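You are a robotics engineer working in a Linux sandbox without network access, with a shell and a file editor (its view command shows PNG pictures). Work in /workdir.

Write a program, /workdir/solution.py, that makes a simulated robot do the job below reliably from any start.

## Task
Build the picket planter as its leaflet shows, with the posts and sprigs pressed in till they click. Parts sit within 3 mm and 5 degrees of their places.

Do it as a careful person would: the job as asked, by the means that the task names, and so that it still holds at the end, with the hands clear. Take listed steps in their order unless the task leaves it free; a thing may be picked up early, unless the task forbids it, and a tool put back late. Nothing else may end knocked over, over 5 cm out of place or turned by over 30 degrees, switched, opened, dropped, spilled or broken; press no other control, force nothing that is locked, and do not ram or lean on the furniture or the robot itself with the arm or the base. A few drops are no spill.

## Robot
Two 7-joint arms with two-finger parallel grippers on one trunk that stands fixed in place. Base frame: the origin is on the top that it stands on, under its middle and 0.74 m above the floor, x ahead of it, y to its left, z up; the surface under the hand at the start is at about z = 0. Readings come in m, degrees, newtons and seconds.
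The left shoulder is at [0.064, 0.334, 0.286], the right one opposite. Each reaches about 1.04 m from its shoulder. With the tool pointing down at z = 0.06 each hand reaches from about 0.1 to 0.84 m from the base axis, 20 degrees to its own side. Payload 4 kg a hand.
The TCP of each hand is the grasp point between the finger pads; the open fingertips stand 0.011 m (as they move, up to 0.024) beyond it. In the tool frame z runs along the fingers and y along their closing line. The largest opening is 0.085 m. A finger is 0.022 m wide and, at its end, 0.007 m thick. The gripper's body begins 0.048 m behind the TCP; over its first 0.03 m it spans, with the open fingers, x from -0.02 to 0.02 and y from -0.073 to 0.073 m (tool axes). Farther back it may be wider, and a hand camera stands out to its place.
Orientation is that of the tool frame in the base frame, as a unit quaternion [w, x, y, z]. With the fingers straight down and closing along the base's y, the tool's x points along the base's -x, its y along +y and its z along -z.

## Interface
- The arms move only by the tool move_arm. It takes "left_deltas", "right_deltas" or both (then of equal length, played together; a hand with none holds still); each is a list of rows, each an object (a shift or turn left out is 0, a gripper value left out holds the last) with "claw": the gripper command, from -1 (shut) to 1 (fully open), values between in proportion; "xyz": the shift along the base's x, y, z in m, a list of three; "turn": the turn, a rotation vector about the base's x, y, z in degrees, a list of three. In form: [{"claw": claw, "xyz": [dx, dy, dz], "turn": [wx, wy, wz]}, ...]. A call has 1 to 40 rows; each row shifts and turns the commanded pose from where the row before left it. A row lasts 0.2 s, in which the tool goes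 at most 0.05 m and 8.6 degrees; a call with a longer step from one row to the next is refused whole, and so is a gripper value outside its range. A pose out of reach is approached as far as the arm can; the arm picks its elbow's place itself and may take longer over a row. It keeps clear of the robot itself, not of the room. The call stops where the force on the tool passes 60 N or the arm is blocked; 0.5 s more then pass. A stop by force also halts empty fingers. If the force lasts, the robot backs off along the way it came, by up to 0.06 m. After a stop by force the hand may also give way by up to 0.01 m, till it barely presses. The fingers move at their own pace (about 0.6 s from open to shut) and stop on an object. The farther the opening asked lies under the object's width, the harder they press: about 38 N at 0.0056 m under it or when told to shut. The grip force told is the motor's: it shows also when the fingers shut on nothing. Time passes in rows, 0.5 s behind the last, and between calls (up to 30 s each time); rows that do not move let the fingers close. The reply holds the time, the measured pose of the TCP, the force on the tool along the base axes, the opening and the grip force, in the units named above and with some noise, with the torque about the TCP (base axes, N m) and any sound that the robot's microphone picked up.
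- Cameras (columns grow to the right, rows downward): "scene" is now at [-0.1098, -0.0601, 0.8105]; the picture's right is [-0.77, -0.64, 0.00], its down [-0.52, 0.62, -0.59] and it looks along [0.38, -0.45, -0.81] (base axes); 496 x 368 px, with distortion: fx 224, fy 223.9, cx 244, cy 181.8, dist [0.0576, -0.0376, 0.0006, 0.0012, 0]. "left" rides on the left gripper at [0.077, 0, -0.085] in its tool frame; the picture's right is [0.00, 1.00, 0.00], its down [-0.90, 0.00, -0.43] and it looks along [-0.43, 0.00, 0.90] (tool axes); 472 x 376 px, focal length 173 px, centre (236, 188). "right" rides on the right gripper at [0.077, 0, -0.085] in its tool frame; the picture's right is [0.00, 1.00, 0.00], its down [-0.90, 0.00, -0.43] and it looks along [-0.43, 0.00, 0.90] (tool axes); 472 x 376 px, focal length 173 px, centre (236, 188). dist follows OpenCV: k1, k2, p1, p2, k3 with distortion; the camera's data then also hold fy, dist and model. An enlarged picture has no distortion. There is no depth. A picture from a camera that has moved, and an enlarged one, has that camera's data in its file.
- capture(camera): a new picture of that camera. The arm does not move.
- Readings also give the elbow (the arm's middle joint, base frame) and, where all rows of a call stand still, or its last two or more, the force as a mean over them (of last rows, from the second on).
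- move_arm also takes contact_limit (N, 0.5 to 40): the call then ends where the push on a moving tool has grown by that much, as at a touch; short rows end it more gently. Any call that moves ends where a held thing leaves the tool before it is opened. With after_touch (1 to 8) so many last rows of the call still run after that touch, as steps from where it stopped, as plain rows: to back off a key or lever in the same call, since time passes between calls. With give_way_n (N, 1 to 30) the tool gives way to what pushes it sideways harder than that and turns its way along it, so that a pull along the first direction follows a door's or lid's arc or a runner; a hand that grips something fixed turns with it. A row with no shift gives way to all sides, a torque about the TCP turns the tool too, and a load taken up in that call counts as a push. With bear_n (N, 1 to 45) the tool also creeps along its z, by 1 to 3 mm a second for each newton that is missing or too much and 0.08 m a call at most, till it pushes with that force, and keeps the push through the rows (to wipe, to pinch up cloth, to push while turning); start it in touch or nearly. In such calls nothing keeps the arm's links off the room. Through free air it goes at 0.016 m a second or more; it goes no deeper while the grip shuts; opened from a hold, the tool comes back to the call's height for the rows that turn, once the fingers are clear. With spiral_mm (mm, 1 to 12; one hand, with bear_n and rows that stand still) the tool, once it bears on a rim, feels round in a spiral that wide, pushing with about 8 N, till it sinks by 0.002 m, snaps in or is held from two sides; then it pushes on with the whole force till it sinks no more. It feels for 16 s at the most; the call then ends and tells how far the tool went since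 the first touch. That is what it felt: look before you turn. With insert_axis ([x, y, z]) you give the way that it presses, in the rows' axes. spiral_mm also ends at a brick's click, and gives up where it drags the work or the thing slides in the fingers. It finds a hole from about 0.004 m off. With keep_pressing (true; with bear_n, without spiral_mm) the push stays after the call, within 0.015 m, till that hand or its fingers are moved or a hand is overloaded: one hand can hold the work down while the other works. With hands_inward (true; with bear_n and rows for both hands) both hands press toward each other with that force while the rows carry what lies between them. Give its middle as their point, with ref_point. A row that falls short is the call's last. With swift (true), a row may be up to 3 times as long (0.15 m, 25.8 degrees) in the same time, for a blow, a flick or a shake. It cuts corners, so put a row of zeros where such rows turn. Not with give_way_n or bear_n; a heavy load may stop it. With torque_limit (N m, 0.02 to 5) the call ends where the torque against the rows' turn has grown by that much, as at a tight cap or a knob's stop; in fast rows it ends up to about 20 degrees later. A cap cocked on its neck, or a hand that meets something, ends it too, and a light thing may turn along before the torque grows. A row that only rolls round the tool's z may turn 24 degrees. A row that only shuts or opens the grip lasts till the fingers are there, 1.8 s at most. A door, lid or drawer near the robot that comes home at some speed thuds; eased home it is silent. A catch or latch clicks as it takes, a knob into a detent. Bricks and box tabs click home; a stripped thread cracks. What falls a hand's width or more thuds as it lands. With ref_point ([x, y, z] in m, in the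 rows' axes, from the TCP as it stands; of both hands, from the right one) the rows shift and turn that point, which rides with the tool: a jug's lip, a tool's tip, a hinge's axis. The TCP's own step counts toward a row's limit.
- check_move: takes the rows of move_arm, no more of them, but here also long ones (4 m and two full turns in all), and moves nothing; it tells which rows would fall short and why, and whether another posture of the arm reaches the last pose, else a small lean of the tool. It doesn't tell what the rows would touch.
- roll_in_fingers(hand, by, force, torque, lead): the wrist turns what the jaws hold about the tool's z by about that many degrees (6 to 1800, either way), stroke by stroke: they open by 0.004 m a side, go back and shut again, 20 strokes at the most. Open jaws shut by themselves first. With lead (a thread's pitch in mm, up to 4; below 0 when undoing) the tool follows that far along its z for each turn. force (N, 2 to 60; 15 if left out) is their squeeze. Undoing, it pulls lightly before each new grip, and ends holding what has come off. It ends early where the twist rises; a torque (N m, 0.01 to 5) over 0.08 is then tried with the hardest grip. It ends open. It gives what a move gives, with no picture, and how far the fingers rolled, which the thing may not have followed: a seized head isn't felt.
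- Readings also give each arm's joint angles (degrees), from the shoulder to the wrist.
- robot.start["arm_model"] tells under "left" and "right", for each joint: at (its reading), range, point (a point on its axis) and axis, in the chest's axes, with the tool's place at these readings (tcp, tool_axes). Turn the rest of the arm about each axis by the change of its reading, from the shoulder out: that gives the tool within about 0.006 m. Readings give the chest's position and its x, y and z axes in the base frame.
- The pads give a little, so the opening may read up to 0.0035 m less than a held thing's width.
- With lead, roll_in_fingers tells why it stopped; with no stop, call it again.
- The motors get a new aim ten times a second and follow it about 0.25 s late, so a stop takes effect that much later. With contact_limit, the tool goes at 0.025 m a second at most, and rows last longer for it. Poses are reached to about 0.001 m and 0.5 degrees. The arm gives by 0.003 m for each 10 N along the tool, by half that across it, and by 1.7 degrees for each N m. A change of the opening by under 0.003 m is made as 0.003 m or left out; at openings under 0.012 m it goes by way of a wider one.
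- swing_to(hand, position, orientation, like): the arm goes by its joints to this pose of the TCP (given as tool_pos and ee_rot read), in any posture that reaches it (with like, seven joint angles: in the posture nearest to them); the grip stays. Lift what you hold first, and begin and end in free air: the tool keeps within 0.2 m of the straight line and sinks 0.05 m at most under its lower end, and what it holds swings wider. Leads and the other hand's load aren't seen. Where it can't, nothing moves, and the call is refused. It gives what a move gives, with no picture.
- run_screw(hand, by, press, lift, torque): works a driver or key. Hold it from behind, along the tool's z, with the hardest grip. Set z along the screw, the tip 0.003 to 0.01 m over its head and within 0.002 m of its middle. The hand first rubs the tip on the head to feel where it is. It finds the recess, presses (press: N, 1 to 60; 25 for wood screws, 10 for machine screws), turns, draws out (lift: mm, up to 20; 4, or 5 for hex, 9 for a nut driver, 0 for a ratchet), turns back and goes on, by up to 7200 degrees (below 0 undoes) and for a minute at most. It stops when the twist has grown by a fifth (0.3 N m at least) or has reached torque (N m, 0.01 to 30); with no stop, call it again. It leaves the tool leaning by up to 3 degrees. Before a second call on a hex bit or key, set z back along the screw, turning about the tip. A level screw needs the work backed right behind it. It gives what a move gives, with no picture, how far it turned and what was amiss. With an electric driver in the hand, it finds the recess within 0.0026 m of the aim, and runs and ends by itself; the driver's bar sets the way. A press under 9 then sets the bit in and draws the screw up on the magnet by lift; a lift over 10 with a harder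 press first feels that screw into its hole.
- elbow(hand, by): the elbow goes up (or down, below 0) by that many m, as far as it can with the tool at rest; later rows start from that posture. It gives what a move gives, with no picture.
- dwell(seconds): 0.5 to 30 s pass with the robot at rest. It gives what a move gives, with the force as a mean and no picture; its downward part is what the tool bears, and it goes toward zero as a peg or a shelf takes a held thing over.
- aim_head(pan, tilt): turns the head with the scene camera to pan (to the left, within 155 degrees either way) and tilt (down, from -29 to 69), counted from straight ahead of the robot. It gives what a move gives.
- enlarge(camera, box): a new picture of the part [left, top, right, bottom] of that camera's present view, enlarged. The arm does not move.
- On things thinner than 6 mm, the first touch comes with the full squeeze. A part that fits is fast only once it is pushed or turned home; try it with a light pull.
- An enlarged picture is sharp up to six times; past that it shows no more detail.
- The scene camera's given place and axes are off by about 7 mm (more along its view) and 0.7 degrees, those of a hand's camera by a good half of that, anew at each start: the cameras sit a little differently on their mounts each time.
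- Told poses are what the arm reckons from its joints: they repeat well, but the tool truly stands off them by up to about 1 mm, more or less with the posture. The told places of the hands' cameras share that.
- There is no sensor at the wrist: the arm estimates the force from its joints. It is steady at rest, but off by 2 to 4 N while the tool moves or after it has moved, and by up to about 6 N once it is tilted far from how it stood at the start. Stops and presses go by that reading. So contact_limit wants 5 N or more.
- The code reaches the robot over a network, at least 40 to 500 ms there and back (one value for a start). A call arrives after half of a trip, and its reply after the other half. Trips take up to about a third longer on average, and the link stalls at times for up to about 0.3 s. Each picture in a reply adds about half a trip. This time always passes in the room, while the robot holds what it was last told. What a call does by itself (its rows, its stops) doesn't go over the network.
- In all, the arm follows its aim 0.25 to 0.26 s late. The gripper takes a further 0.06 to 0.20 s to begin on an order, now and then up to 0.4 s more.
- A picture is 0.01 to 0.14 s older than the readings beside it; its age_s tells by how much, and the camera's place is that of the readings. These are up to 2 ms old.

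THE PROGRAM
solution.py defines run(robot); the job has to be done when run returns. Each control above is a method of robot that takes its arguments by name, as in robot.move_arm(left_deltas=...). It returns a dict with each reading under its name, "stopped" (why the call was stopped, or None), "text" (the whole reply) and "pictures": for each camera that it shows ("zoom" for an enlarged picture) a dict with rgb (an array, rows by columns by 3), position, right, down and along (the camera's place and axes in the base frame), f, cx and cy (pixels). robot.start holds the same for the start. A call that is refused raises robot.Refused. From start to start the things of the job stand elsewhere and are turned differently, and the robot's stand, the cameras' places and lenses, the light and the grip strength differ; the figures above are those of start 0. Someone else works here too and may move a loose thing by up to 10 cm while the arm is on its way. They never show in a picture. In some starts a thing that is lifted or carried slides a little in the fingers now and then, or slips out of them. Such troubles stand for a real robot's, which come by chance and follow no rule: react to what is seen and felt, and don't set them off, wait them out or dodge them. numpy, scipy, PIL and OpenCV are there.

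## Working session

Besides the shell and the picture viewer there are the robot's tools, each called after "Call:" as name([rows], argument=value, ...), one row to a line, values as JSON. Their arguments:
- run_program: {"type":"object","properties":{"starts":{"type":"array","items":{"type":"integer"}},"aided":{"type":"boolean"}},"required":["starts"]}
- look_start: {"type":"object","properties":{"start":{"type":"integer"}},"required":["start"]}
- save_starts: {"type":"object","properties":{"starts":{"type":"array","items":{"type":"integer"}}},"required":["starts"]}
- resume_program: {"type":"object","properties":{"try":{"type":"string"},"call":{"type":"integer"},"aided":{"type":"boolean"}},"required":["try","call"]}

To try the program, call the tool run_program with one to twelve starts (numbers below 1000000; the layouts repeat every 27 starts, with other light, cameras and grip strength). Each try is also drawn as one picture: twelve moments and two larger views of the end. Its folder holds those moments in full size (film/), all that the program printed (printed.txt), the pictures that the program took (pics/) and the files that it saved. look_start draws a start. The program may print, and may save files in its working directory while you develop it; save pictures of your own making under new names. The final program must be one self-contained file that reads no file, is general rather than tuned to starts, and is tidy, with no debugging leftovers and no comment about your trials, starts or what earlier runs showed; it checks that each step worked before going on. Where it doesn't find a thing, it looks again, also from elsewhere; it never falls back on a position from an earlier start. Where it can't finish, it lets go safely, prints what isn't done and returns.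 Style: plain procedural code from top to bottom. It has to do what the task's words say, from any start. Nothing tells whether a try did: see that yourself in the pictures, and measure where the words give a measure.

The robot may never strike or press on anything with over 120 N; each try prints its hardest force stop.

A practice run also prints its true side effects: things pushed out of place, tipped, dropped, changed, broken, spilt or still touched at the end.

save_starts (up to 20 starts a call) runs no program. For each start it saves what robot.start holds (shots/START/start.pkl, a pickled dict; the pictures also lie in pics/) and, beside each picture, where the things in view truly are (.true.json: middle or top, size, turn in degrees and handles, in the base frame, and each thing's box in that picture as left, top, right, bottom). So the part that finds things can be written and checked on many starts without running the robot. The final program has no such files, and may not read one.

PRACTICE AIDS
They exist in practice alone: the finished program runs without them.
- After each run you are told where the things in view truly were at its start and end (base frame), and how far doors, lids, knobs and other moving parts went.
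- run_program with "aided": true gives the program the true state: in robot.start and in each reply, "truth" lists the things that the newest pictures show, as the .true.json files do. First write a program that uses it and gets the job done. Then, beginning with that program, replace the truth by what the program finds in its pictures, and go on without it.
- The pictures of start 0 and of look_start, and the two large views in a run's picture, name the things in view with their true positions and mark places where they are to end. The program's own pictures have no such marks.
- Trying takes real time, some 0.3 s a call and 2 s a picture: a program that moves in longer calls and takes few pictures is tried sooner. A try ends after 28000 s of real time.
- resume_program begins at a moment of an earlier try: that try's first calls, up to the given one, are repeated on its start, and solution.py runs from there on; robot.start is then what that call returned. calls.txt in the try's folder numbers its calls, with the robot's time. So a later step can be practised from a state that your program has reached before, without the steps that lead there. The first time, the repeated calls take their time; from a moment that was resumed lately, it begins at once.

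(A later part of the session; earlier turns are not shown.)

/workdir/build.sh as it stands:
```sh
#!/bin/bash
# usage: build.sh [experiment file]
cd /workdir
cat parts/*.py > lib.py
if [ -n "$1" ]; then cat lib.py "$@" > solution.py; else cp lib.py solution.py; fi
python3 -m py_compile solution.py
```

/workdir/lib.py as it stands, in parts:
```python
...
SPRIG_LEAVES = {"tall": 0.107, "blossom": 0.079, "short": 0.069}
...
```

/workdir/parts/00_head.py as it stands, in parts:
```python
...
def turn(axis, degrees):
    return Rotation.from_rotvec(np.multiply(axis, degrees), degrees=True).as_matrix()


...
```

```bash
cd /workdir && ./build.sh exp/dev.py && cat exp/dev.py && cat rep.py
```

```text
# ======== development harness
import pickle, time, os, sys, traceback
np.set_printoptions(precision=4, suppress=True, linewidth=200)
class Spy:
    def __init__(s, robot, calls=0):
        s.r = robot; s.calls = calls; s.start = robot.start; s.Refused = robot.Refused; s.truth = robot.start.get('truth', []); s.spent = {}; s.t = 0
    def __getattr__(s, k):
        f = getattr(s.r, k)
        def g(**a):
            s.calls += 1; t = time.time()
            if k == 'swing_to':
                rd = JOB['job']['readings']; entry = dict(n=s.calls, hand=a['hand'], start=np.array(rd[a['hand'] + '_joint angles']), like=np.array(a['like']), other=np.array(rd[OTHER[a['hand']] + '_joint angles']), end=None); SWINGS.append(entry)
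            try: r = f(**a)
            except s.Refused as e:
                print('   #%d %s REFUSED %s' % (s.calls, k, e), *([entry['start'].round(0), entry['like'].round(0)] if k == 'swing_to' else [])); raise
            finally: s.spent[k] = s.spent.get(k, 0) + time.time() - t
            if k == 'swing_to':
                entry.update(end=np.array(r[a['hand'] + '_joint angles']), stopped=r.get('stopped'), dt=r['time'] - s.t, text=r['text'][:300])
                if np.abs(entry['end'] - entry['like']).max() > 12: print('   #%d OFF' % s.calls, a['hand'], entry['start'].round(0), entry['like'].round(0), entry['end'].round(0))
            s.last = r; s.t = r.get('time', s.t)
            if r.get('pictures') and 'truth' in r: s.truth = r['truth']
            snd = r.get('heard')
            if r.get('stopped') or snd: print('   #%d %s t=%.0f stopped=%s %s' % (s.calls, k, s.t, (r.get('stopped') or '-').replace('the force on the tool changed by as much as was asked', 'touch').split('; the commanded')[0], snd or ''))
            return r
        return g
def snapshot(job, tag=''):
    name = 'job_%d.pkl' % job['robot'].calls
    pickle.dump({k: v for k, v in job.items() if k != 'robot'}, open(name, 'wb'))
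def restore(robot, path):
    job = pickle.load(open(path, 'rb')); job.setdefault('troubles', 0); job['robot'] = Spy(robot, int(path.split('_')[-1][:-4])); JOB['job'] = job
    for h in job['held'].values():
        if h: h.setdefault('troubles', 0)
        if h: h['grasp'] = min(GRASPS[h['kind']], key=lambda g: np.abs(g['tool'] - h['grasp']['tool']).sum() + abs(g['open'] - h['grasp']['open']))
    return job
def state(job, h):
    r = job['readings']; return '%s %s op %.4f gf %.0f F %s M %s' % (h, r[h+'_tool_pos'], r[h+'_opening'], r[h+'_grasp_force'], r[h+'_contact_force'], r[h+'_moment'])
def keep(view, name):
    pickle.dump(dict({k: v for k, v in view.items() if k not in ('colours', 'slopes', 'edge_distance')}, truth=JOB['job']['robot'].truth), open(name + '.pkl', 'wb'))
def fr(F):
    if F is None: return 'None'
    return '%s %s' % ((F[:3, 3] * 1000).round(1), Rotation.from_matrix(F[:3, :3]).as_euler('ZYX', degrees=True).round(1))
JOB = {}; SWINGS = []
CENTRE = {'tall': .0985, 'short': .0795, 'blossom': .0825, 'post': .0525, 'panel': .049, 'base': 0.026}
def truth_of(kind, F):
    c = carry(F, [0, 0, CENTRE[kind]])
    T = [t for t in JOB['job']['robot'].truth if kind in t['name']]
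    if not T: return ''
    t = min(T, key=lambda t: np.linalg.norm(c - t['centre']))
    return 'err %s tilt %s/%.0f' % ((1000 * (c - t['centre'])).round(1), t['tilt'], angle_between(F[:3, 2], Z))
def lean_of(g): return int(round(np.degrees(np.arctan2(-g['tool'][0,2],-g['tool'][2,2]))))
def opt(o): return '%s%s%d/%d' % (o['hand'][0].upper(), o['grasp']['zone'][0], lean_of(o['grasp']), 1000 * o['grasp']['open'])
def trace():
    g = globals(); T0 = time.time()
    def now(): r = JOB['job']['robot']; return '#%d t=%.0f real=%.0f' % (r.calls, r.t, time.time() - T0)
    def wrap(name, after=None, before=None):
        f = g[name]
        def w(*a, **k):
            if before: before(*a, **k)
            t = time.time(); r = f(*a, **k); JOB.setdefault('spent', {}); JOB['spent'][name] = JOB['spent'].get(name, 0) + time.time() - t
            if after: after(r, *a, **k)
            return r
        g[name] = w
    nj = g['new_job']
    def new(robot):
        JOB['job'] = nj(Spy(robot)); return JOB['job']
    g['new_job'] = new
    wrap('close_up', lambda v, job, *a, **k: keep(v, 'v%d' % job['robot'].calls))
    wrap('refit', lambda r, job, part, views, *a, **k: print('  refit #%d' % JOB['job']['robot'].calls, part['kind'], fr(part['frame']), '%.2f' % r, truth_of(part['kind'], part['frame'])))
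    wrap('fit_shape', lambda r, *a, **k: JOB.update(share=r[1]))
    wrap('fit_part', lambda r, *a, **k: JOB.update(share=r[1]))
    wrap('fit_share', lambda r, *a, **k: print('  one view %.2f' % r))
    mg = g['measure_grip']; wrap('creep', lambda r, job, hand, T: print('   creep', ((tool_pose(job, hand) - T)[:3, 3] * 1000).round(1), rotation_between(T[:3, :3], tool_pose(job, hand)[:3, :3]).round(2)))
    def measure(job, hand, views, *a):
        g0 = job['held'][hand]['grip']; r = mg(job, hand, views, *a); h = job['held'][hand]
        print('  grip #%d' % job['robot'].calls, fr(following(h['kind'], np.eye(4), inverse(g0) @ h['grip'])), '%s share %.2f op %.4f' % (r, JOB['shares'].pop() if JOB.get('shares') else 0, opening(job, hand)), truth_of(h['kind'], held_frame(job, hand)))
        return r
    g['measure_grip'] = measure
    def sighted(ok, job, hand, place, *a, **k):
        r = home_pose(job, hand, place); print('  aim', fr(job['base']), 'to go', ((r - tool_pose(job, hand))[:3, 3] * 1000).round(1), rotation_between(tool_pose(job, hand)[:3, :3], r[:3, :3]).round(1))
    wrap('sight_part', sighted)
    wrap('fit_held', lambda r, job, h, v, slack: JOB.update(shares=[max([r[1]] + (JOB.get('shares', []) if slack > 1 else []))]))
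    wrap('next_step', before=lambda job: snapshot(job))
    wrap('pick_up', before=lambda job, o: print('PICK', now(), o['part']['kind'], opt(o), 'cost %.1f give %.3f' % (o['cost'], o['give']), fr(o['frame'])))
    wrap('pass_over', before=lambda job, h, gr: print('PASS', now(), opt({'hand': OTHER[h], 'grasp': gr})))
    wrap('set_in', before=lambda job, h, p: print('SET', now(), p, opt(dict(job['held'][h], hand=h))))
    wrap('feel_for_hole', lambda r, job, h: print('  spiral', job['robot'].last['text'].split('since the first touch')[-1][:30]))
    wrap('is_seated', lambda r, job, p, *a: print('  seated', r, '%.2f' % JOB['share'], truth_of(PLACES[p][0], job['base'] @ PLACES[p][1])))
    ls = g['least_squares']
    def lsq(*a, **k):
        r = ls(*a, **k); print('  calib', len(r.fun), 'max res %.1f' % np.abs(r.fun).max()); return r
    g['least_squares'] = lsq
    wrap('seek_in_fingers', before=lambda job, h: print('  SEEK'))
    wrap('lay_down', before=lambda job, h: print('LAY', now(), h))
    wrap('press_from_above', before=lambda job, p: print('PRESS', now(), p))
    wrap('recover', before=lambda job: (snapshot(job), print('RECOVER', now(), state(job, 'left'), state(job, 'right'))))
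    def stock(r, job, *a):
        print('STOCK', now(), 'base', fr(job['base']), 'rack', fr(job['rack']), 'holder', fr(job['holder']), 'edge %.3f' % job['edge'], 'missing', missing_kinds(job))
        for p in job['loose']:
            if 'slot' not in p: print('     ', p['kind'], fr(p['frame']))
    wrap('take_stock', stock); wrap('first_survey', stock)
    for name in ('find_way', 'outlooks', 'choose_pick', 'plan_pass', 'place_options', 'make_view', 'rate_postures', 'find_edges', 'climb'): wrap(name)
def summary():
    pickle.dump(SWINGS, open('swings.pkl', 'wb'))
    job = JOB['job']; r = job['robot']
    print('TIMES robot', {k: round(v) for k, v in r.spent.items()}, 'own', {k: round(v) for k, v in JOB['spent'].items()})
    if r.truth:
        try:
            look_at(job, 'right', patch(carry(job['base'], 0.08 * Z), 0.13), 0.36, slant=20); park(job, 'right')
            print('TRUE base', truth_of('base', job['base']), [truth_of(p['kind'], p['frame']) for p in built_parts(job)])
        except Trouble as e: print(e)
    print('END built', len(job['built']), 'calls', r.calls, 't %.0f' % r.t)
_run = run
def run(robot):
    trace()
    try: _run(robot)
    finally: snapshot(JOB['job']); summary()
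def fresh(robot, path):
    job = restore(robot, path); job['robot'].calls = 0
    job['readings'] = {k: v for k, v in robot.start.items() if k.startswith(HANDS)}; job['aim'] = {h: tool_pose(job, h) for h in HANDS}
    return job
def which(robot):
    import glob
    for p in glob.glob('/workdir/shots/*/start.pkl'):
        s = pickle.load(open(p, 'rb'))
        if np.allclose(s['pictures']['scene']['along'], robot.start['pictures']['scene']['along'], atol=0.004) and np.allclose(s['right_tool_pos'], robot.start['right_tool_pos'], atol=0.002): return int(p.split('/')[-2])
import re,sys,glob
for d in sorted(glob.glob(sys.argv[1])):
    out=[]
    for l in open(d+'/printed.txt'):
        l=l.rstrip()
        if m:=re.match(r'PICK (#\d+) \S+ \S+ (\w+) (\S+)',l): out.append('\n  %s %s %s'%(m[1],m[2],m[3]))
        elif m:=re.match(r'PASS \S+ \S+ \S+ (\S+)',l): out.append('>'+m[1])
        elif m:=re.match(r'SET (\S+) \S+ \S+ (\d+)',l): out.append('SET%s'%m[2])
        elif m:=re.match(r'(LAY|PRESS) (\S+)',l): out.append(m[1]+m[2])
        elif l.startswith('Trouble'): out.append('[%s]'%l[9:70])
        elif l.startswith('RECOVER'): out.append(l.split()[1])
        elif 'spiral' in l: out.append('sp')
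        elif 'REFUSED' in l: out.append('r')
        elif ' OFF ' in l: out.append('off')
        elif 'snap' in l: out.append('!')
        elif 'thud' in l: out.append('THUD')
        elif 'stopped=' in l and 'touch' in l: out.append('t'+re.search(r'row (\d+)',l)[1])
        elif 'stopped=' in l and 'sank' not in l: out.append('{%s}'%l.strip()[:110])
        elif 'seated False' in l: out.append('unseated')
        elif l.startswith('STOCK') and 'missing []' not in l: out.append(l[l.index('missing'):])
        elif l.startswith(('END','Not done','The planter','Traceback')): out.append('\n  '+l)
    txt=' '.join(out); txt=re.sub(r'(r ){4,}',lambda m:'r*%d '%(len(m[0])//2),txt)
    print(d,txt.replace(' \n ',' |') if len(sys.argv)>2 else txt)
```

```bash
cd /workdir && cat parts/00_head.py parts/80_main.py parts/74_set.py
```

```text
"""Builds the picket planter in its leaflet's order: posts, fence panels, then the tall, blossom and short sprigs.

The hands' cameras find the base, the rack and the loose parts by their colours and edges. Each part is looked at
closely, picked up, passed from hand to hand if it needs another grip, seen again over its place, lowered in and
pressed till it clicks. A step that fails raises Trouble; the table is then looked over again and the work goes on.

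All that is known is kept in one dict, `job`. The file goes from geometry, moving and seeing to the steps and run().
"""
import itertools

import cv2
import numpy as np
from scipy import ndimage
from scipy.optimize import least_squares
from scipy.spatial import ConvexHull
from scipy.spatial.distance import cdist
from scipy.spatial.transform import Rotation

HANDS = ("left", "right")
OTHER = {"left": "right", "right": "left"}
X, Y, Z = np.eye(3)
DOWN = np.diag([-1.0, 1.0, -1.0])


class Trouble(Exception):
    """A step did not work; the message says what was seen or felt."""


# ---------------------------------------------------------------- poses (4 x 4 matrices)

def unit(v):
    v = np.asarray(v, float)
    return v / np.maximum(np.linalg.norm(v, axis=-1, keepdims=True), 1e-12)


def pose(place=(0, 0, 0), rot=np.eye(3)):
    out = np.eye(4)
    out[:3, :3], out[:3, 3] = rot, place
    return out


def turn(axis, degrees):
    return Rotation.from_rotvec(np.multiply(axis, degrees), degrees=True).as_matrix()


def turned(axis, degrees):
    return pose(rot=turn(axis, degrees))


def inverse(frame):
    return np.linalg.inv(frame)


def carry(frame, points):
    return np.asarray(points, float) @ frame[:3, :3].T + frame[:3, 3]


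def shifted(frame, by):
    return pose(frame[:3, 3] + by, frame[:3, :3])


def nudged(frame, step):
    """The frame, shifted (m) and turned (rad) about its own axes."""
    return frame @ pose(step[:3], Rotation.from_rotvec(step[3:]).as_matrix())


def rotation_between(rot_from, rot_to):
    return Rotation.from_matrix(rot_to @ rot_from.T).as_rotvec(degrees=True)


def turn_angles(frame, others):
    """By how many degrees each of the other frames is turned from this one."""
    return np.degrees(Rotation.from_matrix(others[:, :3, :3] @ frame[:3, :3].T).magnitude())


def axes_along(z, x_hint):
    z = unit(z)
    if np.linalg.norm(np.cross(z, x_hint)) < 1e-3:
        x_hint = np.roll(x_hint, 1)
    y = unit(np.cross(z, x_hint))
    return np.column_stack([np.cross(y, z), y, z])


def heading(vector):
    return np.degrees(np.arctan2(vector[1], vector[0]))


def angle_between(a, b):
    return np.degrees(np.arccos(np.clip(unit(a) @ unit(b), -1, 1)))


# ---------------------------------------------------------------- the job

def open_places(job):
    """The places still to be filled in the leaflet's present step."""
    left = [place for place in range(len(PLACES)) if place not in job["built"]]
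    return [place for place in left if PLACES[place][0] == PLACES[left[0]][0]]


def next_step(job):
    """Does one thing: picks a part up, passes it to the other hand, sets it in, or lays it down.

    Each trouble puts another place first, and counts against the present hold."""
    hand, places = holding_hand(job), np.roll(open_places(job), -job["troubles"]).tolist()
    if hand is None:
        pick_up(job, choose_pick(job, places[0]))
        return
    held = job["held"][hand]
    for place in places if held["kind"] == PLACES[places[0]][0] and held["troubles"] < TRIES_PER_HOLD else []:
        ends = [end for end in place_options(job, place) if end["hand"] != hand or end["grasp"] is not held["grasp"]]
        direct = held["grasp"]["final"] and place_option(job, hand, place, held["grasp"], obstacles(job), held["grip"])
        if direct:
            ends.append(dict(direct, cost=direct["cost"] + 0.7 * held["troubles"]))
        route = best_route(held["kind"], [{"hand": hand, "grasp": held["grasp"], "cost": 0}], ends)
        if route:
            passes = route[2]
            if passes:
                pass_over(job, hand, passes[0]["grasp"])
            else:
                set_in(job, hand, place)
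            return
    lay_down(job, hand)


def draw_back(job, hand):
    """Gets a hand from among the things into free air: straight up if it holds a part, else along its fingers."""
    tool = job["aim"][hand] = tool_pose(job, hand)
    balls = place_balls(tool, carried_balls(job, hand))
    if job["held"][hand]:
        if gaps(balls, obstacles(job)).min() < 0.04:
            glide(job, hand, shifted(tool, 0.1 * Z), 0.005, contact_limit=15)
    elif gaps(balls, obstacles(job) + other_arm(job, hand)).min() < 0.005:
        glide(job, hand, backed(tool, 0.06), 0.005, contact_limit=15)


def free_hands(job):
    """Sees whether a held part is still there, and gets both hands into free air, an empty one first."""
    for hand in HANDS:
        if job["held"][hand] and has_lost(job, hand):
            job["held"][hand] = None
    for hand in sorted(HANDS, key=lambda hand: hand == holding_hand(job)):
        draw_back(job, hand)


def recover(job):
    """After trouble: frees the hands and looks where everything is now."""
    free_hands(job)
    survey_again(job)


def attempt(job, step, *arguments):
    """Runs a step and tells whether it worked. If not, prints why and counts that, also against the present hold."""
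    try:
        step(job, *arguments)
    except (Trouble, ValueError, job["robot"].Refused) as trouble:
        print(f"Trouble: {trouble}.")
        for counter in filter(None, (job, *job["held"].values())):
            counter["troubles"] += 1
        return False
    return True


def build(job):
    """Goes on step by step till the planter is built, or till too much has failed since the last part went in."""
    steps, went_well = 0, True
    while open_places(job) and job["troubles"] < 10 and steps < 40:
        count = len(job["built"])
        went_well = (went_well or attempt(job, recover)) and attempt(job, next_step)
        steps += 1
        if len(job["built"]) > count:
            job["troubles"] = steps = 0


def leave_off(job):
    """Lays down what a hand still holds, and takes both hands well away."""
    for _ in range(3):
        attempt(job, free_hands)
        if holding_hand(job):
            attempt(job, lay_down, holding_hand(job))
        if not holding_hand(job) and all([attempt(job, park, hand) for hand in HANDS]):
            return


def run(robot):
    job = new_job(robot)
    if any(attempt(job, first_survey, slant) for slant in (0, 0, 20, 30, 10)):
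        build(job)
    if job["edge"] is not None:
        leave_off(job)
    left = [kind for place, (kind, _) in enumerate(PLACES) if place not in job["built"]]
    print("Not done, still to be set in: " + ", ".join(left) if left else "The planter is built.")


# ---------------------------------------------------------------- setting parts in

ENTRY = {"post": POST_PEG, "panel": 0.084, **dict.fromkeys(SPRIG_LEAVES, SPRIG_PEG)}


def aim_points(job, hand, place):
    hole = carry(job["base"], PLACES[place][1][:3, 3] * [0.6, 0.6, 0] + 0.04 * Z)
    return np.vstack([extent(PLACES[place][0], held_frame(job, hand)), patch(hole, 0.07)])


def align(job, views, planter, place, hiders):
    """Corrects each view's camera by how it sees the planter round this place."""
    base = job["base"]
    for view in views:
        seen, _ = fit_shape(planter, base, [view], (2.5, 2.5, 2.5, 0.15, 0.15, 0.3),
                            base @ pose(PLACES[place][1][:3, 3] + 0.04 * Z), hiders, 150)
        view.update(frame=base @ inverse(seen) @ view["frame"], hiders=placed_pieces(base, planter["pieces"]))


def sight_part(job, hand, place, wary=False):
    """Sees the held part together with the planter, with both hands' cameras; tells whether the part was made out."""
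    views = [close_up(job, camera, aim_points(job, hand, place)) for camera in (hand, OTHER[hand])]
    planter = planter_shape(job)
    hiders = placed_pieces(held_frame(job, hand), MODELS[PLACES[place][0]]["shape"]["pieces"])
    base, share = fit_shape(planter, job["base"], views, (5, 5, 1, 0.2, 0.2, 2), hiders=hiders, tries=500)
    if share < GOOD_FIT:
        raise Trouble("the planter is not where it was")
    job["base"] = levelled(base)
    align(job, views, planter, place, hiders)
    return measure_grip(job, hand, views, wary)


def home_pose(job, hand, place):
    """The tool pose at which the held part is home."""
    kind, frame = PLACES[place]
    return following(kind, held_frame(job, hand), job["base"] @ frame) @ tool_pose(job, hand)


def press(job, hand):
    """Pushes straight down, ever harder, till the part clicks or slides in the fingers, or the push is at its limit."""
    along = tool_pose(job, hand)[:3, 2]
    idle, height = force(job, hand)[2], tool_pose(job, hand)[2, 3]
    for _ in range(14):
        if job["clicked"] or force(job, hand)[2] - idle > 44 or tool_pose(job, hand)[2, 3] < height - 0.006:
            break
        if glide(job, hand, shifted(job["aim"][hand], -0.0008 * (Z + along * along[2])), 0.001)["stopped"]:
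            break
    glide(job, hand, tool_pose(job, hand))


def hover(job, hand, place):
    """Brings the held part over its place, with the other hand looking on."""
    held = job["held"][hand]
    kind, screens = held["kind"], [solid for part in built_parts(job) for solid in part_solids(part)]
    for _ in range(3):
        option = place_option(job, hand, place, held["grasp"], obstacles(job), held["grip"])
        if option is None:
            break
        park(job, OTHER[hand])
        go_to(job, hand, option["way"])
        lowered = settle(job["arms"][hand], [joint_angles(job, hand)], option["tool"])[0][0]
        at_entry = extent(kind, shifted(option["tool"], (ENTRY[kind] + 0.009) * Z) @ held["grip"])
        watch(job, hand, np.vstack([extent(kind, held_frame(job, hand)), at_entry, at_entry]),
              arm_solids(job["arms"][hand], lowered, carried_balls(job, hand)), screens)
        if not sight_part(job, hand, place):
            seek_in_fingers(job, hand)
            raise Trouble(f"the {kind} is not as it was in the fingers")
        if np.all(np.abs(pose_error(home_pose(job, hand, place), option["tool"])) < in_steps((9, 9, 9, 5, 5, 5))):
            return
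    raise Trouble(f"the {kind} can't be set in as it is held")


def feel_for_hole(job, hand):
    """Lets a post that bears on the rim of its hole feel its way in."""
    command(job, "move_arm", **{hand + "_deltas": [{"xyz": [0, 0, 0]}] * 2}, bear_n=14, spiral_mm=3,
            insert_axis=[0, 0, -1])
    job["aim"][hand] = tool_pose(job, hand)


def lower_in(job, hand, place):
    """Lowers the part into its place; where it lands on a rim, lifts it, looks again and tries a little aside."""
    kind, home = PLACES[place][0], home_pose(job, hand, place)
    entry = ENTRY[kind] * Z
    travel(job, hand, shifted(home, max(hover_shift(job, place)[2], ENTRY[kind] + 0.015) * Z), 0.015)
    for attempt in range(3 if kind in SPRIG_LEAVES else 6):
        travel(job, hand, shifted(home, entry + 0.009 * Z), 0.005, contact_limit=8)
        sight_part(job, hand, place, wary=True)
        home = home_pose(job, hand, place)
        aside = 0.0013 * (attempt > 1) * turn(Z, 90 * attempt) @ X
        for height in (0.0055, 0.002):
            creep(job, hand, shifted(home, aside + entry + height * Z))
        if kind == "panel":
            glide(job, hand, shifted(home, aside + 0.008 * Z), 0.003, contact_limit=9)
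        if kind != "panel" or tool_pose(job, hand)[2, 3] < home[2, 3] + 0.01:
            glide(job, hand, shifted(home, aside - 0.004 * Z), 0.0015, contact_limit=8)
        if kind == "post" and not job["clicked"] and tool_pose(job, hand)[2, 3] > home[2, 3] + 0.005:
            feel_for_hole(job, hand)
        if job["clicked"] or tool_pose(job, hand)[2, 3] < home[2, 3] + 0.005:
            return
        rise = home[2, 3] + ENTRY[kind] + 0.013 - job["aim"][hand][2, 3]
        glide(job, hand, shifted(job["aim"][hand], rise * Z), 0.01)
    raise Trouble(f"the {kind} did not go in")


def press_from_above(job, place):
    """Presses a part home with the tips of the shut fingers."""
    option = press_option(job, place)
    if option is None:
        return
    hand = option["hand"]
    park(job, OTHER[hand])
    set_fingers(job, hand, 0)
    go_to(job, hand, option["way"])
    glide(job, hand, option["way"][-1], 0.002, contact_limit=7)
    if PLACES[place][0] != "panel":
        press(job, hand)
    glide(job, hand, option["way"][0], 0.015)


def is_seated(job, place, proud=0.002):
    """Whether the hands' cameras see the part at its place, or no higher above it than `proud`."""
    kind, frame = PLACES[place]
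    home, shape = job["base"] @ frame, MODELS[kind]["shape"]
    views = [close_up(job, camera, extent(kind, home), 0.03) for camera in HANDS]
    align(job, views, planter_shape(but_for(job, place)), place, placed_pieces(home, shape["pieces"]))
    seen, share = fit_part(views, kind, home, (2, 2, 8, 1.5, 4, 1.5), home)
    amiss = np.abs(extent(kind, seen) - extent(kind, home))
    return share > GOOD_FIT and amiss[:, 2].mean() < proud and amiss.max() < proud + 0.004


def set_in(job, hand, place):
    """Puts the held part in. A post or sprig is home once it has clicked, a panel once it is seen to be down."""
    kind = PLACES[place][0]
    hover(job, hand, place)
    job["clicked"] = False
    lower_in(job, hand, place)
    if kind != "panel":
        press(job, hand)
        if not job["clicked"] and not is_seated(job, place, 0.007):
            glide(job, hand, shifted(job["aim"][hand], 0.06 * Z), 0.01)
            raise Trouble(f"the {kind} is not in its hole")
    job["built"].append(place)
    let_go(job, hand, 0.06)
    for _ in range(2):
        if is_seated(job, place) if kind == "panel" else job["clicked"]:
            return
        press_from_above(job, place)
    if not job["clicked"] and not is_seated(job, place):
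        job["built"].remove(place)
        raise Trouble(f"the {kind} is not home")
```

```bash
cd /workdir && cat parts/72_take.py parts/70_hold.py parts/54_survey.py
```

```text
# ---------------------------------------------------------------- picking up, passing over and laying down

def refit(job, part, views, reach=10):
    """Fits a loose part to new views near where it was; gives the share of its edges that fit."""
    kind, frame = part["kind"], part["frame"]
    for view in views:
        view["hiders"] = placed_pieces(job["base"], planter_shape(job)["pieces"])
    if kind not in SPRIG_LEAVES:
        tip = 1.5 if "slot" in part else 4
        frame, share = fit_shape(MODELS[kind]["shape"], frame, views, (reach, reach, tip, tip, tip, reach * 0.6),
                                 pose(carry(frame, MODELS[kind]["middle"])))
    elif is_upright(part):
        frame, share = fit_sprig(views, kind, frame, (6, 6, 4, 3, 3))
    else:
        frame, share = fit_lying(views, kind, frame, reach)
    if share > GOOD_FIT:
        part["frame"] = frame
    return share


def study(job, hand, part):
    """Looks closely at a part that lies, a little from its side; by this hand's camera if it can. Gives the view."""
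    kind, middle = part["kind"], carry(part["frame"], MODELS[part["kind"]]["middle"])
    points, side = extent(kind, part["frame"]), axes_along(Z, part["frame"][:3, 2])[:, 1]
    side = side * np.sign(side @ ((0.3, job["edge"] + 0.6, 0) - middle))
    for camera in (hand, OTHER[hand]):
        park(job, OTHER[camera])
        choices = outlooks(job, camera, points, 0.22, toward=[Z + 0.55 * side], screens=obstacles(job, part)[1:])
        if choices:
            break
    swing(job, camera, choices)
    view = close_up(job, camera, points, 0.04)
    if refit(job, part, [view], 14) < GOOD_FIT:
        raise Trouble(f"the {kind} is not where it was")
    return view


def reach_in(job, hand, tool):
    """Brings the open fingers round a part, gently."""
    travel(job, hand, backed(tool, 0.035))
    glide(job, hand, tool, 0.003, contact_limit=7)
    if np.linalg.norm(tool_pose(job, hand)[:3, 3] - tool[:3, 3]) > 0.004:
        glide(job, hand, backed(tool, 0.07))
        raise Trouble("the fingers met something on their way to the part")


def take_hold(job, hand, kind, frame, grasp):
    set_fingers(job, hand, 0)
    if not 0.5 * grasp["width"] < opening(job, hand) < grasp["width"] + 0.005:
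        set_fingers(job, hand, grasp["open"])
        glide(job, hand, backed(job["aim"][hand], 0.07))
        raise Trouble(f"the fingers did not shut on the {kind}")
    grip = inverse(tool_pose(job, hand)) @ frame
    job["held"][hand] = {"kind": kind, "grasp": grasp, "grip": shifted(grip, -carry(grip, grasp["pinch"]) * Y),
                         "troubles": 0}


def let_go(job, hand, back=0.07):
    """Opens the fingers a little and draws them back along their length."""
    held, job["held"][hand] = job["held"][hand], None
    set_fingers(job, hand, held["grasp"]["open"] - 0.003)
    glide(job, hand, backed(job["aim"][hand], back), 0.015)


def line_up(job, option, views):
    """Brings the open hand before the part and looks at it again; gives the tool pose at which to grasp it."""
    hand, part = option["hand"], option["part"]
    park(job, OTHER[hand])
    set_fingers(job, hand, option["grasp"]["open"])
    go_to(job, hand, option["way"], obstacles(job, part, option["give"]) + other_arm(job, hand))
    views.append(close_up(job, hand, extent(part["kind"], part["frame"]), 0.035))
    share = refit(job, part, views, 8 if len(views) > 1 else 10)
    if share < GOOD_FIT or fit_share(part["kind"], part["frame"], views[-1]) < 0.75 * GOOD_FIT:
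        raise Trouble(f"the {part['kind']} is not where it was")
    return following(part["kind"], option["frame"], part["frame"]) @ option["tool"]


def pick_up(job, option):
    part = option["part"]
    views = [] if is_upright(part) else [study(job, option["hand"], part)]
    for _ in range(3):
        if views:
            option = best_pick(job, part, option["ends"], (option["give"], option["give"] + 0.003)) or option
        hand, grasp = option["hand"], option["grasp"]
        job["failed"].append(option["tool"])
        tool = line_up(job, option, views)
        job["failed"].pop()
        solids = obstacles(job, part, option["give"] + 0.002)
        if gaps(place_balls(tool, hand_balls(grasp["open"])), solids).min() > -0.0015:
            break
    job["failed"].append(tool)
    reach_in(job, hand, tool)
    take_hold(job, hand, part["kind"], part["frame"], grasp)
    job["loose"] = [other for other in job["loose"] if other is not part]
    travel(job, hand, shifted(tool, 0.02 * Z), 0.005)
    travel(job, hand, shifted(tool, lift_for(part) * Z))
    check_hold(job, hand)
    job["failed"].pop()


def pass_over(job, giver, grasp):
    """The other hand takes the held part over, with this grasp."""
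    taker, kind = OTHER[giver], job["held"][giver]["kind"]
    joints, planned, tool = plan_pass(job, giver, grasp)
    park(job, taker)
    swing(job, giver, [joints])
    before = held_frame(job, giver)
    tool = following(kind, planned, before) @ tool
    set_fingers(job, taker, grasp["open"])
    go_to(job, taker, [backed(tool, 0.08), tool])
    if not measure_grip(job, giver, [close_up(job, hand, extent(kind, before), 0.03) for hand in HANDS]):
        seek_in_fingers(job, giver)
        raise Trouble(f"the {kind} is not as it was in the fingers")
    frame = held_frame(job, giver)
    reach_in(job, taker, following(kind, before, frame) @ tool)
    take_hold(job, taker, kind, frame, grasp)
    let_go(job, giver)
    check_hold(job, taker)


def lay_down(job, hand):
    """Lays the held part on a free spot of the table."""
    kind, option = job["held"][hand]["kind"], rest_option(job, hand)
    if option is None:
        raise Trouble(f"there is no free spot for the {kind}")
    park(job, OTHER[hand])
    go_to(job, hand, option["way"])
    if not glide(job, hand, shifted(option["tool"], 0.02 * Z), 0.005, contact_limit=7)["stopped"]:
        glide(job, hand, shifted(option["tool"], -0.003 * Z), 0.002, contact_limit=6)
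    job["loose"].append({"kind": kind, "frame": held_frame(job, hand)})
    let_go(job, hand)


# ---------------------------------------------------------------- looking at what a hand holds

TRIES_PER_HOLD = 4


def holding_hand(job):
    return next((hand for hand in HANDS if job["held"][hand]), None)


def held_frame(job, hand):
    return tool_pose(job, hand) @ job["held"][hand]["grip"]


def extent(kind, frame):
    return carry(frame, MODELS[kind]["balls"][:, :3])


def following(kind, before, after):
    """The move that takes a part from one frame to another by the least turn that its symmetry allows."""
    if kind in SPRIG_LEAVES:
        return pose(after[:3, 3], axes_along(after[:3, 2], before[:3, 0])) @ inverse(before)
    return max(after @ turns_of(kind) @ inverse(before), key=np.trace)


def pinch_frame(job, hand):
    return tool_pose(job, hand) @ pose((fingertip(job["held"][hand]["grasp"]["width"]) - 0.01) * Z)


def fit_held(job, hand, views, slack):
    """Fits the held part to the views; gives its frame and the share of edges that fit, 0 if the colours disagree.

    Mostly a part can slide, and turn about the closing line. A sprig is a little squashed."""
    kind, fingers, frame = job["held"][hand]["kind"], pinch_frame(job, hand), held_frame(job, hand)
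    pinch = carry(inverse(frame), fingers[:3, 3])
    basis = pose(carry(frame, pinch * [kind == "panel", 0, 1]),
                 axes_along(frame[:3, 2], np.cross(fingers[:3, 1], frame[:3, 2])))
    across = basis[:3, 1] @ frame[:3, :3]
    squash = (kind in SPRIG_LEAVES) * SPRIG_GIVE / (opening(job, hand) + SPRIG_GIVE)
    frame, share = fit_part(views, kind, frame @ pose(rot=np.eye(3) - squash * np.outer(across, across)),
                            slack * np.array([4, 3, 4, 3, 5, 3]), basis, int(600 * slack ** 2))
    frame = pose(frame[:3, 3], axes_along(frame[:3, 2], frame[:3, 0]))
    return frame, share * (colour_scores(views, frame, MODELS[kind]["samples"]) > 0.3)


def has_lost(job, hand):
    return opening(job, hand) < 0.002


def check_hold(job, hand):
    if has_lost(job, hand):
        raise Trouble(f"the {job['held'][hand]['kind']} has slipped out")


def measure_grip(job, hand, views, wary=False):
    """Works out from the views how the part sits in the fingers now; tells whether they show it well enough for that.

    Among other parts, whose edges can mislead, it is `wary`: it takes only small and clear corrections."""
    check_hold(job, hand)
    frame, share = fit_held(job, hand, views, 1)
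    if share < 0.6 and not wary:
        far_frame, far_share = fit_held(job, hand, views, 3.5)
        if far_share > share + 0.1:
            frame, share = far_frame, far_share
    if share < (0.4 if wary else GOOD_FIT):
        return False
    job["held"][hand]["grip"] = inverse(tool_pose(job, hand)) @ frame
    return True


def seek_in_fingers(job, hand):
    """Finds roughly, by its colours, a part that has swung round in the fingers; such a hold is given up."""
    held, fingers, before = job["held"][hand], pinch_frame(job, hand), held_frame(job, hand)
    views = [close_up(job, camera, patch(fingers[:3, 3], 0.16, 0.16)) for camera in HANDS]
    for part in built_parts(job) + job["loose"]:
        views = without(views, part["kind"], part["frame"])
    samples, frame = MODELS[held["kind"]].get("lying", MODELS[held["kind"]]["samples"]), before
    for spread in ((12, 1, 12, 25, 150, 25), (4, 0, 4, 8, 8, 8)):
        frame = best_frames(views, varied(fingers, frame, job["rng"].uniform(-1, 1, (30000, 6)) * in_steps(spread)),
                            samples, 1)[0]
    if colour_scores(views, frame, samples) > colour_scores(views, before, samples) + 0.25:
        held.update(grip=inverse(tool_pose(job, hand)) @ frame, troubles=TRIES_PER_HOLD)


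def watch(job, hand, points, avoid, screens):
    """Brings the other hand's camera to where it sees these points from the side that this hand's can't judge."""
    side = unit(tool_pose(job, hand)[:3, 1] * [1, 1, 0])
    toward = [0.7 * Z + side, 0.7 * Z - side]
    swing(job, OTHER[hand], outlooks(job, OTHER[hand], points, 0.27, toward=toward, avoid=avoid, screens=screens))


# ---------------------------------------------------------------- taking stock

OVERVIEW = [(0.45, 0.54), (0.47, 0.18), (0.28, 0.12), (0.08, 0.14), (0.1, 0.5), (0.28, 0.4)]


def new_job(robot):
    start = robot.start
    job = {"robot": robot,
           "readings": {key: value for key, value in start.items() if key.startswith(HANDS)},
           "arms": {hand: read_arm(start["arm_model"][hand], np.array(start["chest position"])) for hand in HANDS},
           "mount_error": {camera: np.eye(4) for camera in (*HANDS, "scene")},
           "rng": np.random.default_rng(0),
           "edge": None, "far": 0.685,       # the table's right edge (y) and, till it is seen, a limit ahead (x)
           "base": None, "rack": None, "holder": None, "leaflet": None,
           "loose": [],                      # parts that stand or lie about: kind and frame
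           "held": dict.fromkeys(HANDS),     # for each hand None, or kind, grasp and the part's frame in the tool's
           "built": [],                      # indices into PLACES
           "failed": [],                     # tool poses at which a pick did not work
           "troubles": 0,                    # failed steps since the last part went in
           "clicked": False}
    job["aim"] = {hand: tool_pose(job, hand) for hand in HANDS}
    return job


def rough_edge(job):
    """The table's right edge as the head's camera sees it, with some margin."""
    edge = table_edge(make_view(job, "scene", job["robot"].start["pictures"]["scene"]))
    for pan in (-60, -35, -85):
        if edge is None:
            command(job, "aim_head", pan=pan, tilt=50)
            edge = table_edge(make_view(job, "scene", command(job, "capture", camera="scene")["pictures"]["scene"]))
    if edge is None:
        raise Trouble("the table was not found")
    return edge + 0.02


def overview(job, slant=0):
    """Pictures from above, by the right hand's camera, that together cover the work area."""
    park(job, "left")
    views = []
    for x, y in OVERVIEW:
        centre = (x, job["edge"] + y - 0.02, 0.02)
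        swing(job, "right", outlooks(job, "right", patch(centre, 0.17), 0.42, slant=slant))
        view = [close_up(job, "right", patch(centre, 0.23))]
        hand = holding_hand(job)
        views += without(view, job["held"][hand]["kind"], held_frame(job, hand)) if hand else view
    return views


def base_views(job):
    views = []
    for hand in ("right", "left"):
        park(job, OTHER[hand])
        for _ in range(3):
            own = [view for view in views if view["camera"] == hand]
            views.append(look_at(job, hand, patch(carry(job["base"], 0.04 * Z), 0.105), 0.33, unlike=own, slant=15))
    return views


def find_kit(job, views):
    """Finds the base, the rack and what stands round them; tells whether all were found."""
    job["base"] = find_base(job, views)
    if job["base"] is None or not calibrate(job, base_views(job)):
        return False
    for view in views:
        view["frame"] = view["told"] @ job["mount_error"][view["camera"]]
    job["edge"], job["far"] = find_table(job, views)
    leaflet, holder, rack = find_leaflet(job, views), find_holder(job, views), find_rack(job, views)
    if leaflet is None or holder is None or rack is None:
        return False
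    job.update(leaflet=leaflet, holder=holder, rack=rack, border=rack[1, 3] + 0.105)
    job["loose"] = [{"kind": kind, "frame": rack @ slot, "slot": slot} for kind, slot in SLOTS]
    return True


def first_survey(job, slant):
    """Finds the table and the whole kit, in pictures taken at this slant."""
    job["edge"] = rough_edge(job)
    views = overview(job, slant)
    if not find_kit(job, views):
        raise Trouble("the kit was not found")
    find_loose_parts(job, views)


def missing_kinds(job):
    """The kinds of the parts that are neither built in, nor held, nor at a known place."""
    kinds = [kind for place, (kind, _) in enumerate(PLACES) if place not in job["built"]]
    for part in job["loose"] + [held for held in job["held"].values() if held]:
        kinds.remove(part["kind"])
    return kinds


def find_again(job, views, name, parts):
    """The frame of a thing with these parts in it, where it was or else near there; None if it isn't seen."""
    shape, before = joined_shape(name, parts), job[name]
    near = sorted(views, key=lambda view: -lookup(view, patch(before[:3, 3], 0.14))[2].sum())[:4]
    samples = np.vstack([MODELS[name]["samples"]]
                        + [placed_samples(frame, MODELS[kind]["samples"]) * [1, 1, 1, 1, 0.4] for kind, frame in parts])
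    steps = table_grid(np.arange(-0.13, 0.131, 0.01), np.arange(-0.13, 0.131, 0.01)).reshape(-1, 3)
    guess, _ = best_fit(views, before @ flat_frames(steps, range(-42, 43, 6)), samples[::2], (8, 8, 0, 0, 0, 5), 3)
    stayed, moved = (fit_shape(shape, start, near, (9, 9, 1, 0, 0, 5)) for start in (before, guess))
    frame, share = moved if moved[1] > stayed[1] + 0.05 else stayed
    return levelled(frame) if share > 0.25 else None


def filled_slots(job, views):
    """The parts that stand in the rack."""
    parts = []
    for kind, slot in SLOTS:
        frame = job["rack"] @ slot
        if colour_scores(views, frame, MODELS[kind]["samples"]) > 0.6:
            parts.append({"kind": kind, "frame": frame, "slot": slot})
    return parts


def unsettled_parts(job, views):
    """The posts or panels that stand in the planter without being known to be home."""
    parts, hiders = [], placed_pieces(job["base"], planter_shape(job)["pieces"])
    for kind, frame in (PLACES[place] for place in open_places(job)):
        if kind not in SPRIG_LEAVES and colour_scores(views, job["base"] @ frame, MODELS[kind]["samples"]) > 0.85:
            frame, share = fit_shape(MODELS[kind]["shape"], job["base"] @ frame, views, (2, 2, 12, 2, 4, 2),
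                                     hiders=hiders, tries=500)
            parts += [{"kind": kind, "frame": frame}] * int(share > 0.4)
    return parts


def find_loose_parts(job, views):
    for name, parts in (("holder", []),
                        ("rack", [(part["kind"], part["slot"]) for part in job["loose"] if "slot" in part])):
        frame = find_again(job, views, name, parts)
        job[name] = job[name] if frame is None else frame
    job["loose"] = []
    for part in filled_slots(job, views) + unsettled_parts(job, views):
        job["loose"] += [part] * (part["kind"] in missing_kinds(job))
    for part in built_parts(job) + job["loose"]:
        views = without(views, part["kind"], part["frame"])
    for finder in (standing_sprigs, lying_sprigs):
        for kind, frame in finder(job, views, [kind for kind in missing_kinds(job) if kind in SPRIG_LEAVES]):
            job["loose"].append({"kind": kind, "frame": frame})
            views = without(views, kind, frame)
    for kind in [kind for kind in missing_kinds(job)[::-1] if kind not in SPRIG_LEAVES]:
        frame = lying_white_part(job, views, kind, obstacles(job))
        if frame is not None:
            job["loose"].append({"kind": kind, "frame": frame})
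            views = without(views, kind, frame)


def take_stock(job, views):
    """Finds everything anew; tells whether nothing is missing."""
    base = find_again(job, views, "base", [PLACES[place] for place in job["built"]])
    job["base"] = job["base"] if base is None else base
    find_loose_parts(job, views)
    return base is not None and not missing_kinds(job)


def survey_again(job):
    """Looks over the table again, and once more from other sides if something is still missing."""
    views = overview(job)
    if not take_stock(job, views):
        take_stock(job, views + overview(job, 30))
```

```bash
cd /workdir && python3 - <<'E'
import re
p='parts/74_set.py'; s=open(p).read()
s=s.replace("for attempt in range(3 if kind in SPRIG_LEAVES else 6):","for misses in range(3 if kind in SPRIG_LEAVES else 6):").replace("0.0013 * (attempt > 1) * turn(Z, 90 * attempt) @ X","0.0013 * (misses > 1) * turn(Z, 90 * misses) @ X")
open(p,'w').write(s)
E
grep -n "attempt" parts/*.py; ./build.sh exp/dev.py
```

```text
parts/20_clear.py:158:    for attempt in range(700):
parts/20_clear.py:159:        grown, other = trees[attempt % 2], trees[1 - attempt % 2]
parts/20_clear.py:160:        spread = 12 + 0.15 * attempt
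parts/80_main.py:62:def attempt(job, step, *arguments):
parts/80_main.py:79:        went_well = (went_well or attempt(job, recover)) and attempt(job, next_step)
parts/80_main.py:88:        attempt(job, free_hands)
parts/80_main.py:90:            attempt(job, lay_down, holding_hand(job))
parts/80_main.py:91:        if not holding_hand(job) and all([attempt(job, park, hand) for hand in HANDS]):
parts/80_main.py:97:    if any(attempt(job, first_survey, slant) for slant in (0, 0, 20, 30, 10)):
```

```bash
cd /workdir && sed -i '158,160s/attempt/count/g' parts/20_clear.py && sed -n 140,185p parts/20_clear.py && ./build.sh exp/dev.py
```

```text
        line = joint_line(nodes[near], target)[:70]
        blocked = np.flatnonzero(~passable(line))
        last = len(line) - 1 if len(blocked) == 0 else blocked[0] - 2
        if last < 1:
            return False
        tree.append((line[last], near))
        return np.allclose(line[last], target)

    def branch(tree):
        way, index = [], len(tree) - 1
        while index is not None:
            way.append(tree[index][0])
            index = tree[index][1]
        return way

    if free(start, goal):
        return [goal]
    trees = [[(start, None)], [(goal, None)]]
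    for count in range(700):
        grown, other = trees[count % 2], trees[1 - count % 2]
        spread = 12 + 0.15 * count
        target = start + rng.uniform(0, 1, 7) * (goal - start) + rng.normal(0, spread, 7)
        size = len(grown)
        reach_out(grown, np.clip(target, arm["low"] + 8, arm["high"] - 8))
        if len(grown) == size:
            continue
        while True:
            size = len(other)
            if reach_out(other, grown[-1][0]):
                return shorten(branch(trees[0])[::-1] + branch(trees[1])[1:], free, rng)[1:]
            if len(other) == size:
                break
    return None


def shorten(way, free, rng):
    for _ in range(12):
        if len(way) > 2:
            k = int(rng.integers(1, len(way) - 1))
            middle = (way[k - 1] + way[k + 1]) / 2
            if free(way[k - 1], way[k + 1]):
                del way[k]
            elif free(way[k - 1], (way[k] + middle) / 2) and free((way[k] + middle) / 2, way[k + 1]):
                way[k] = (way[k] + middle) / 2
    return way
```

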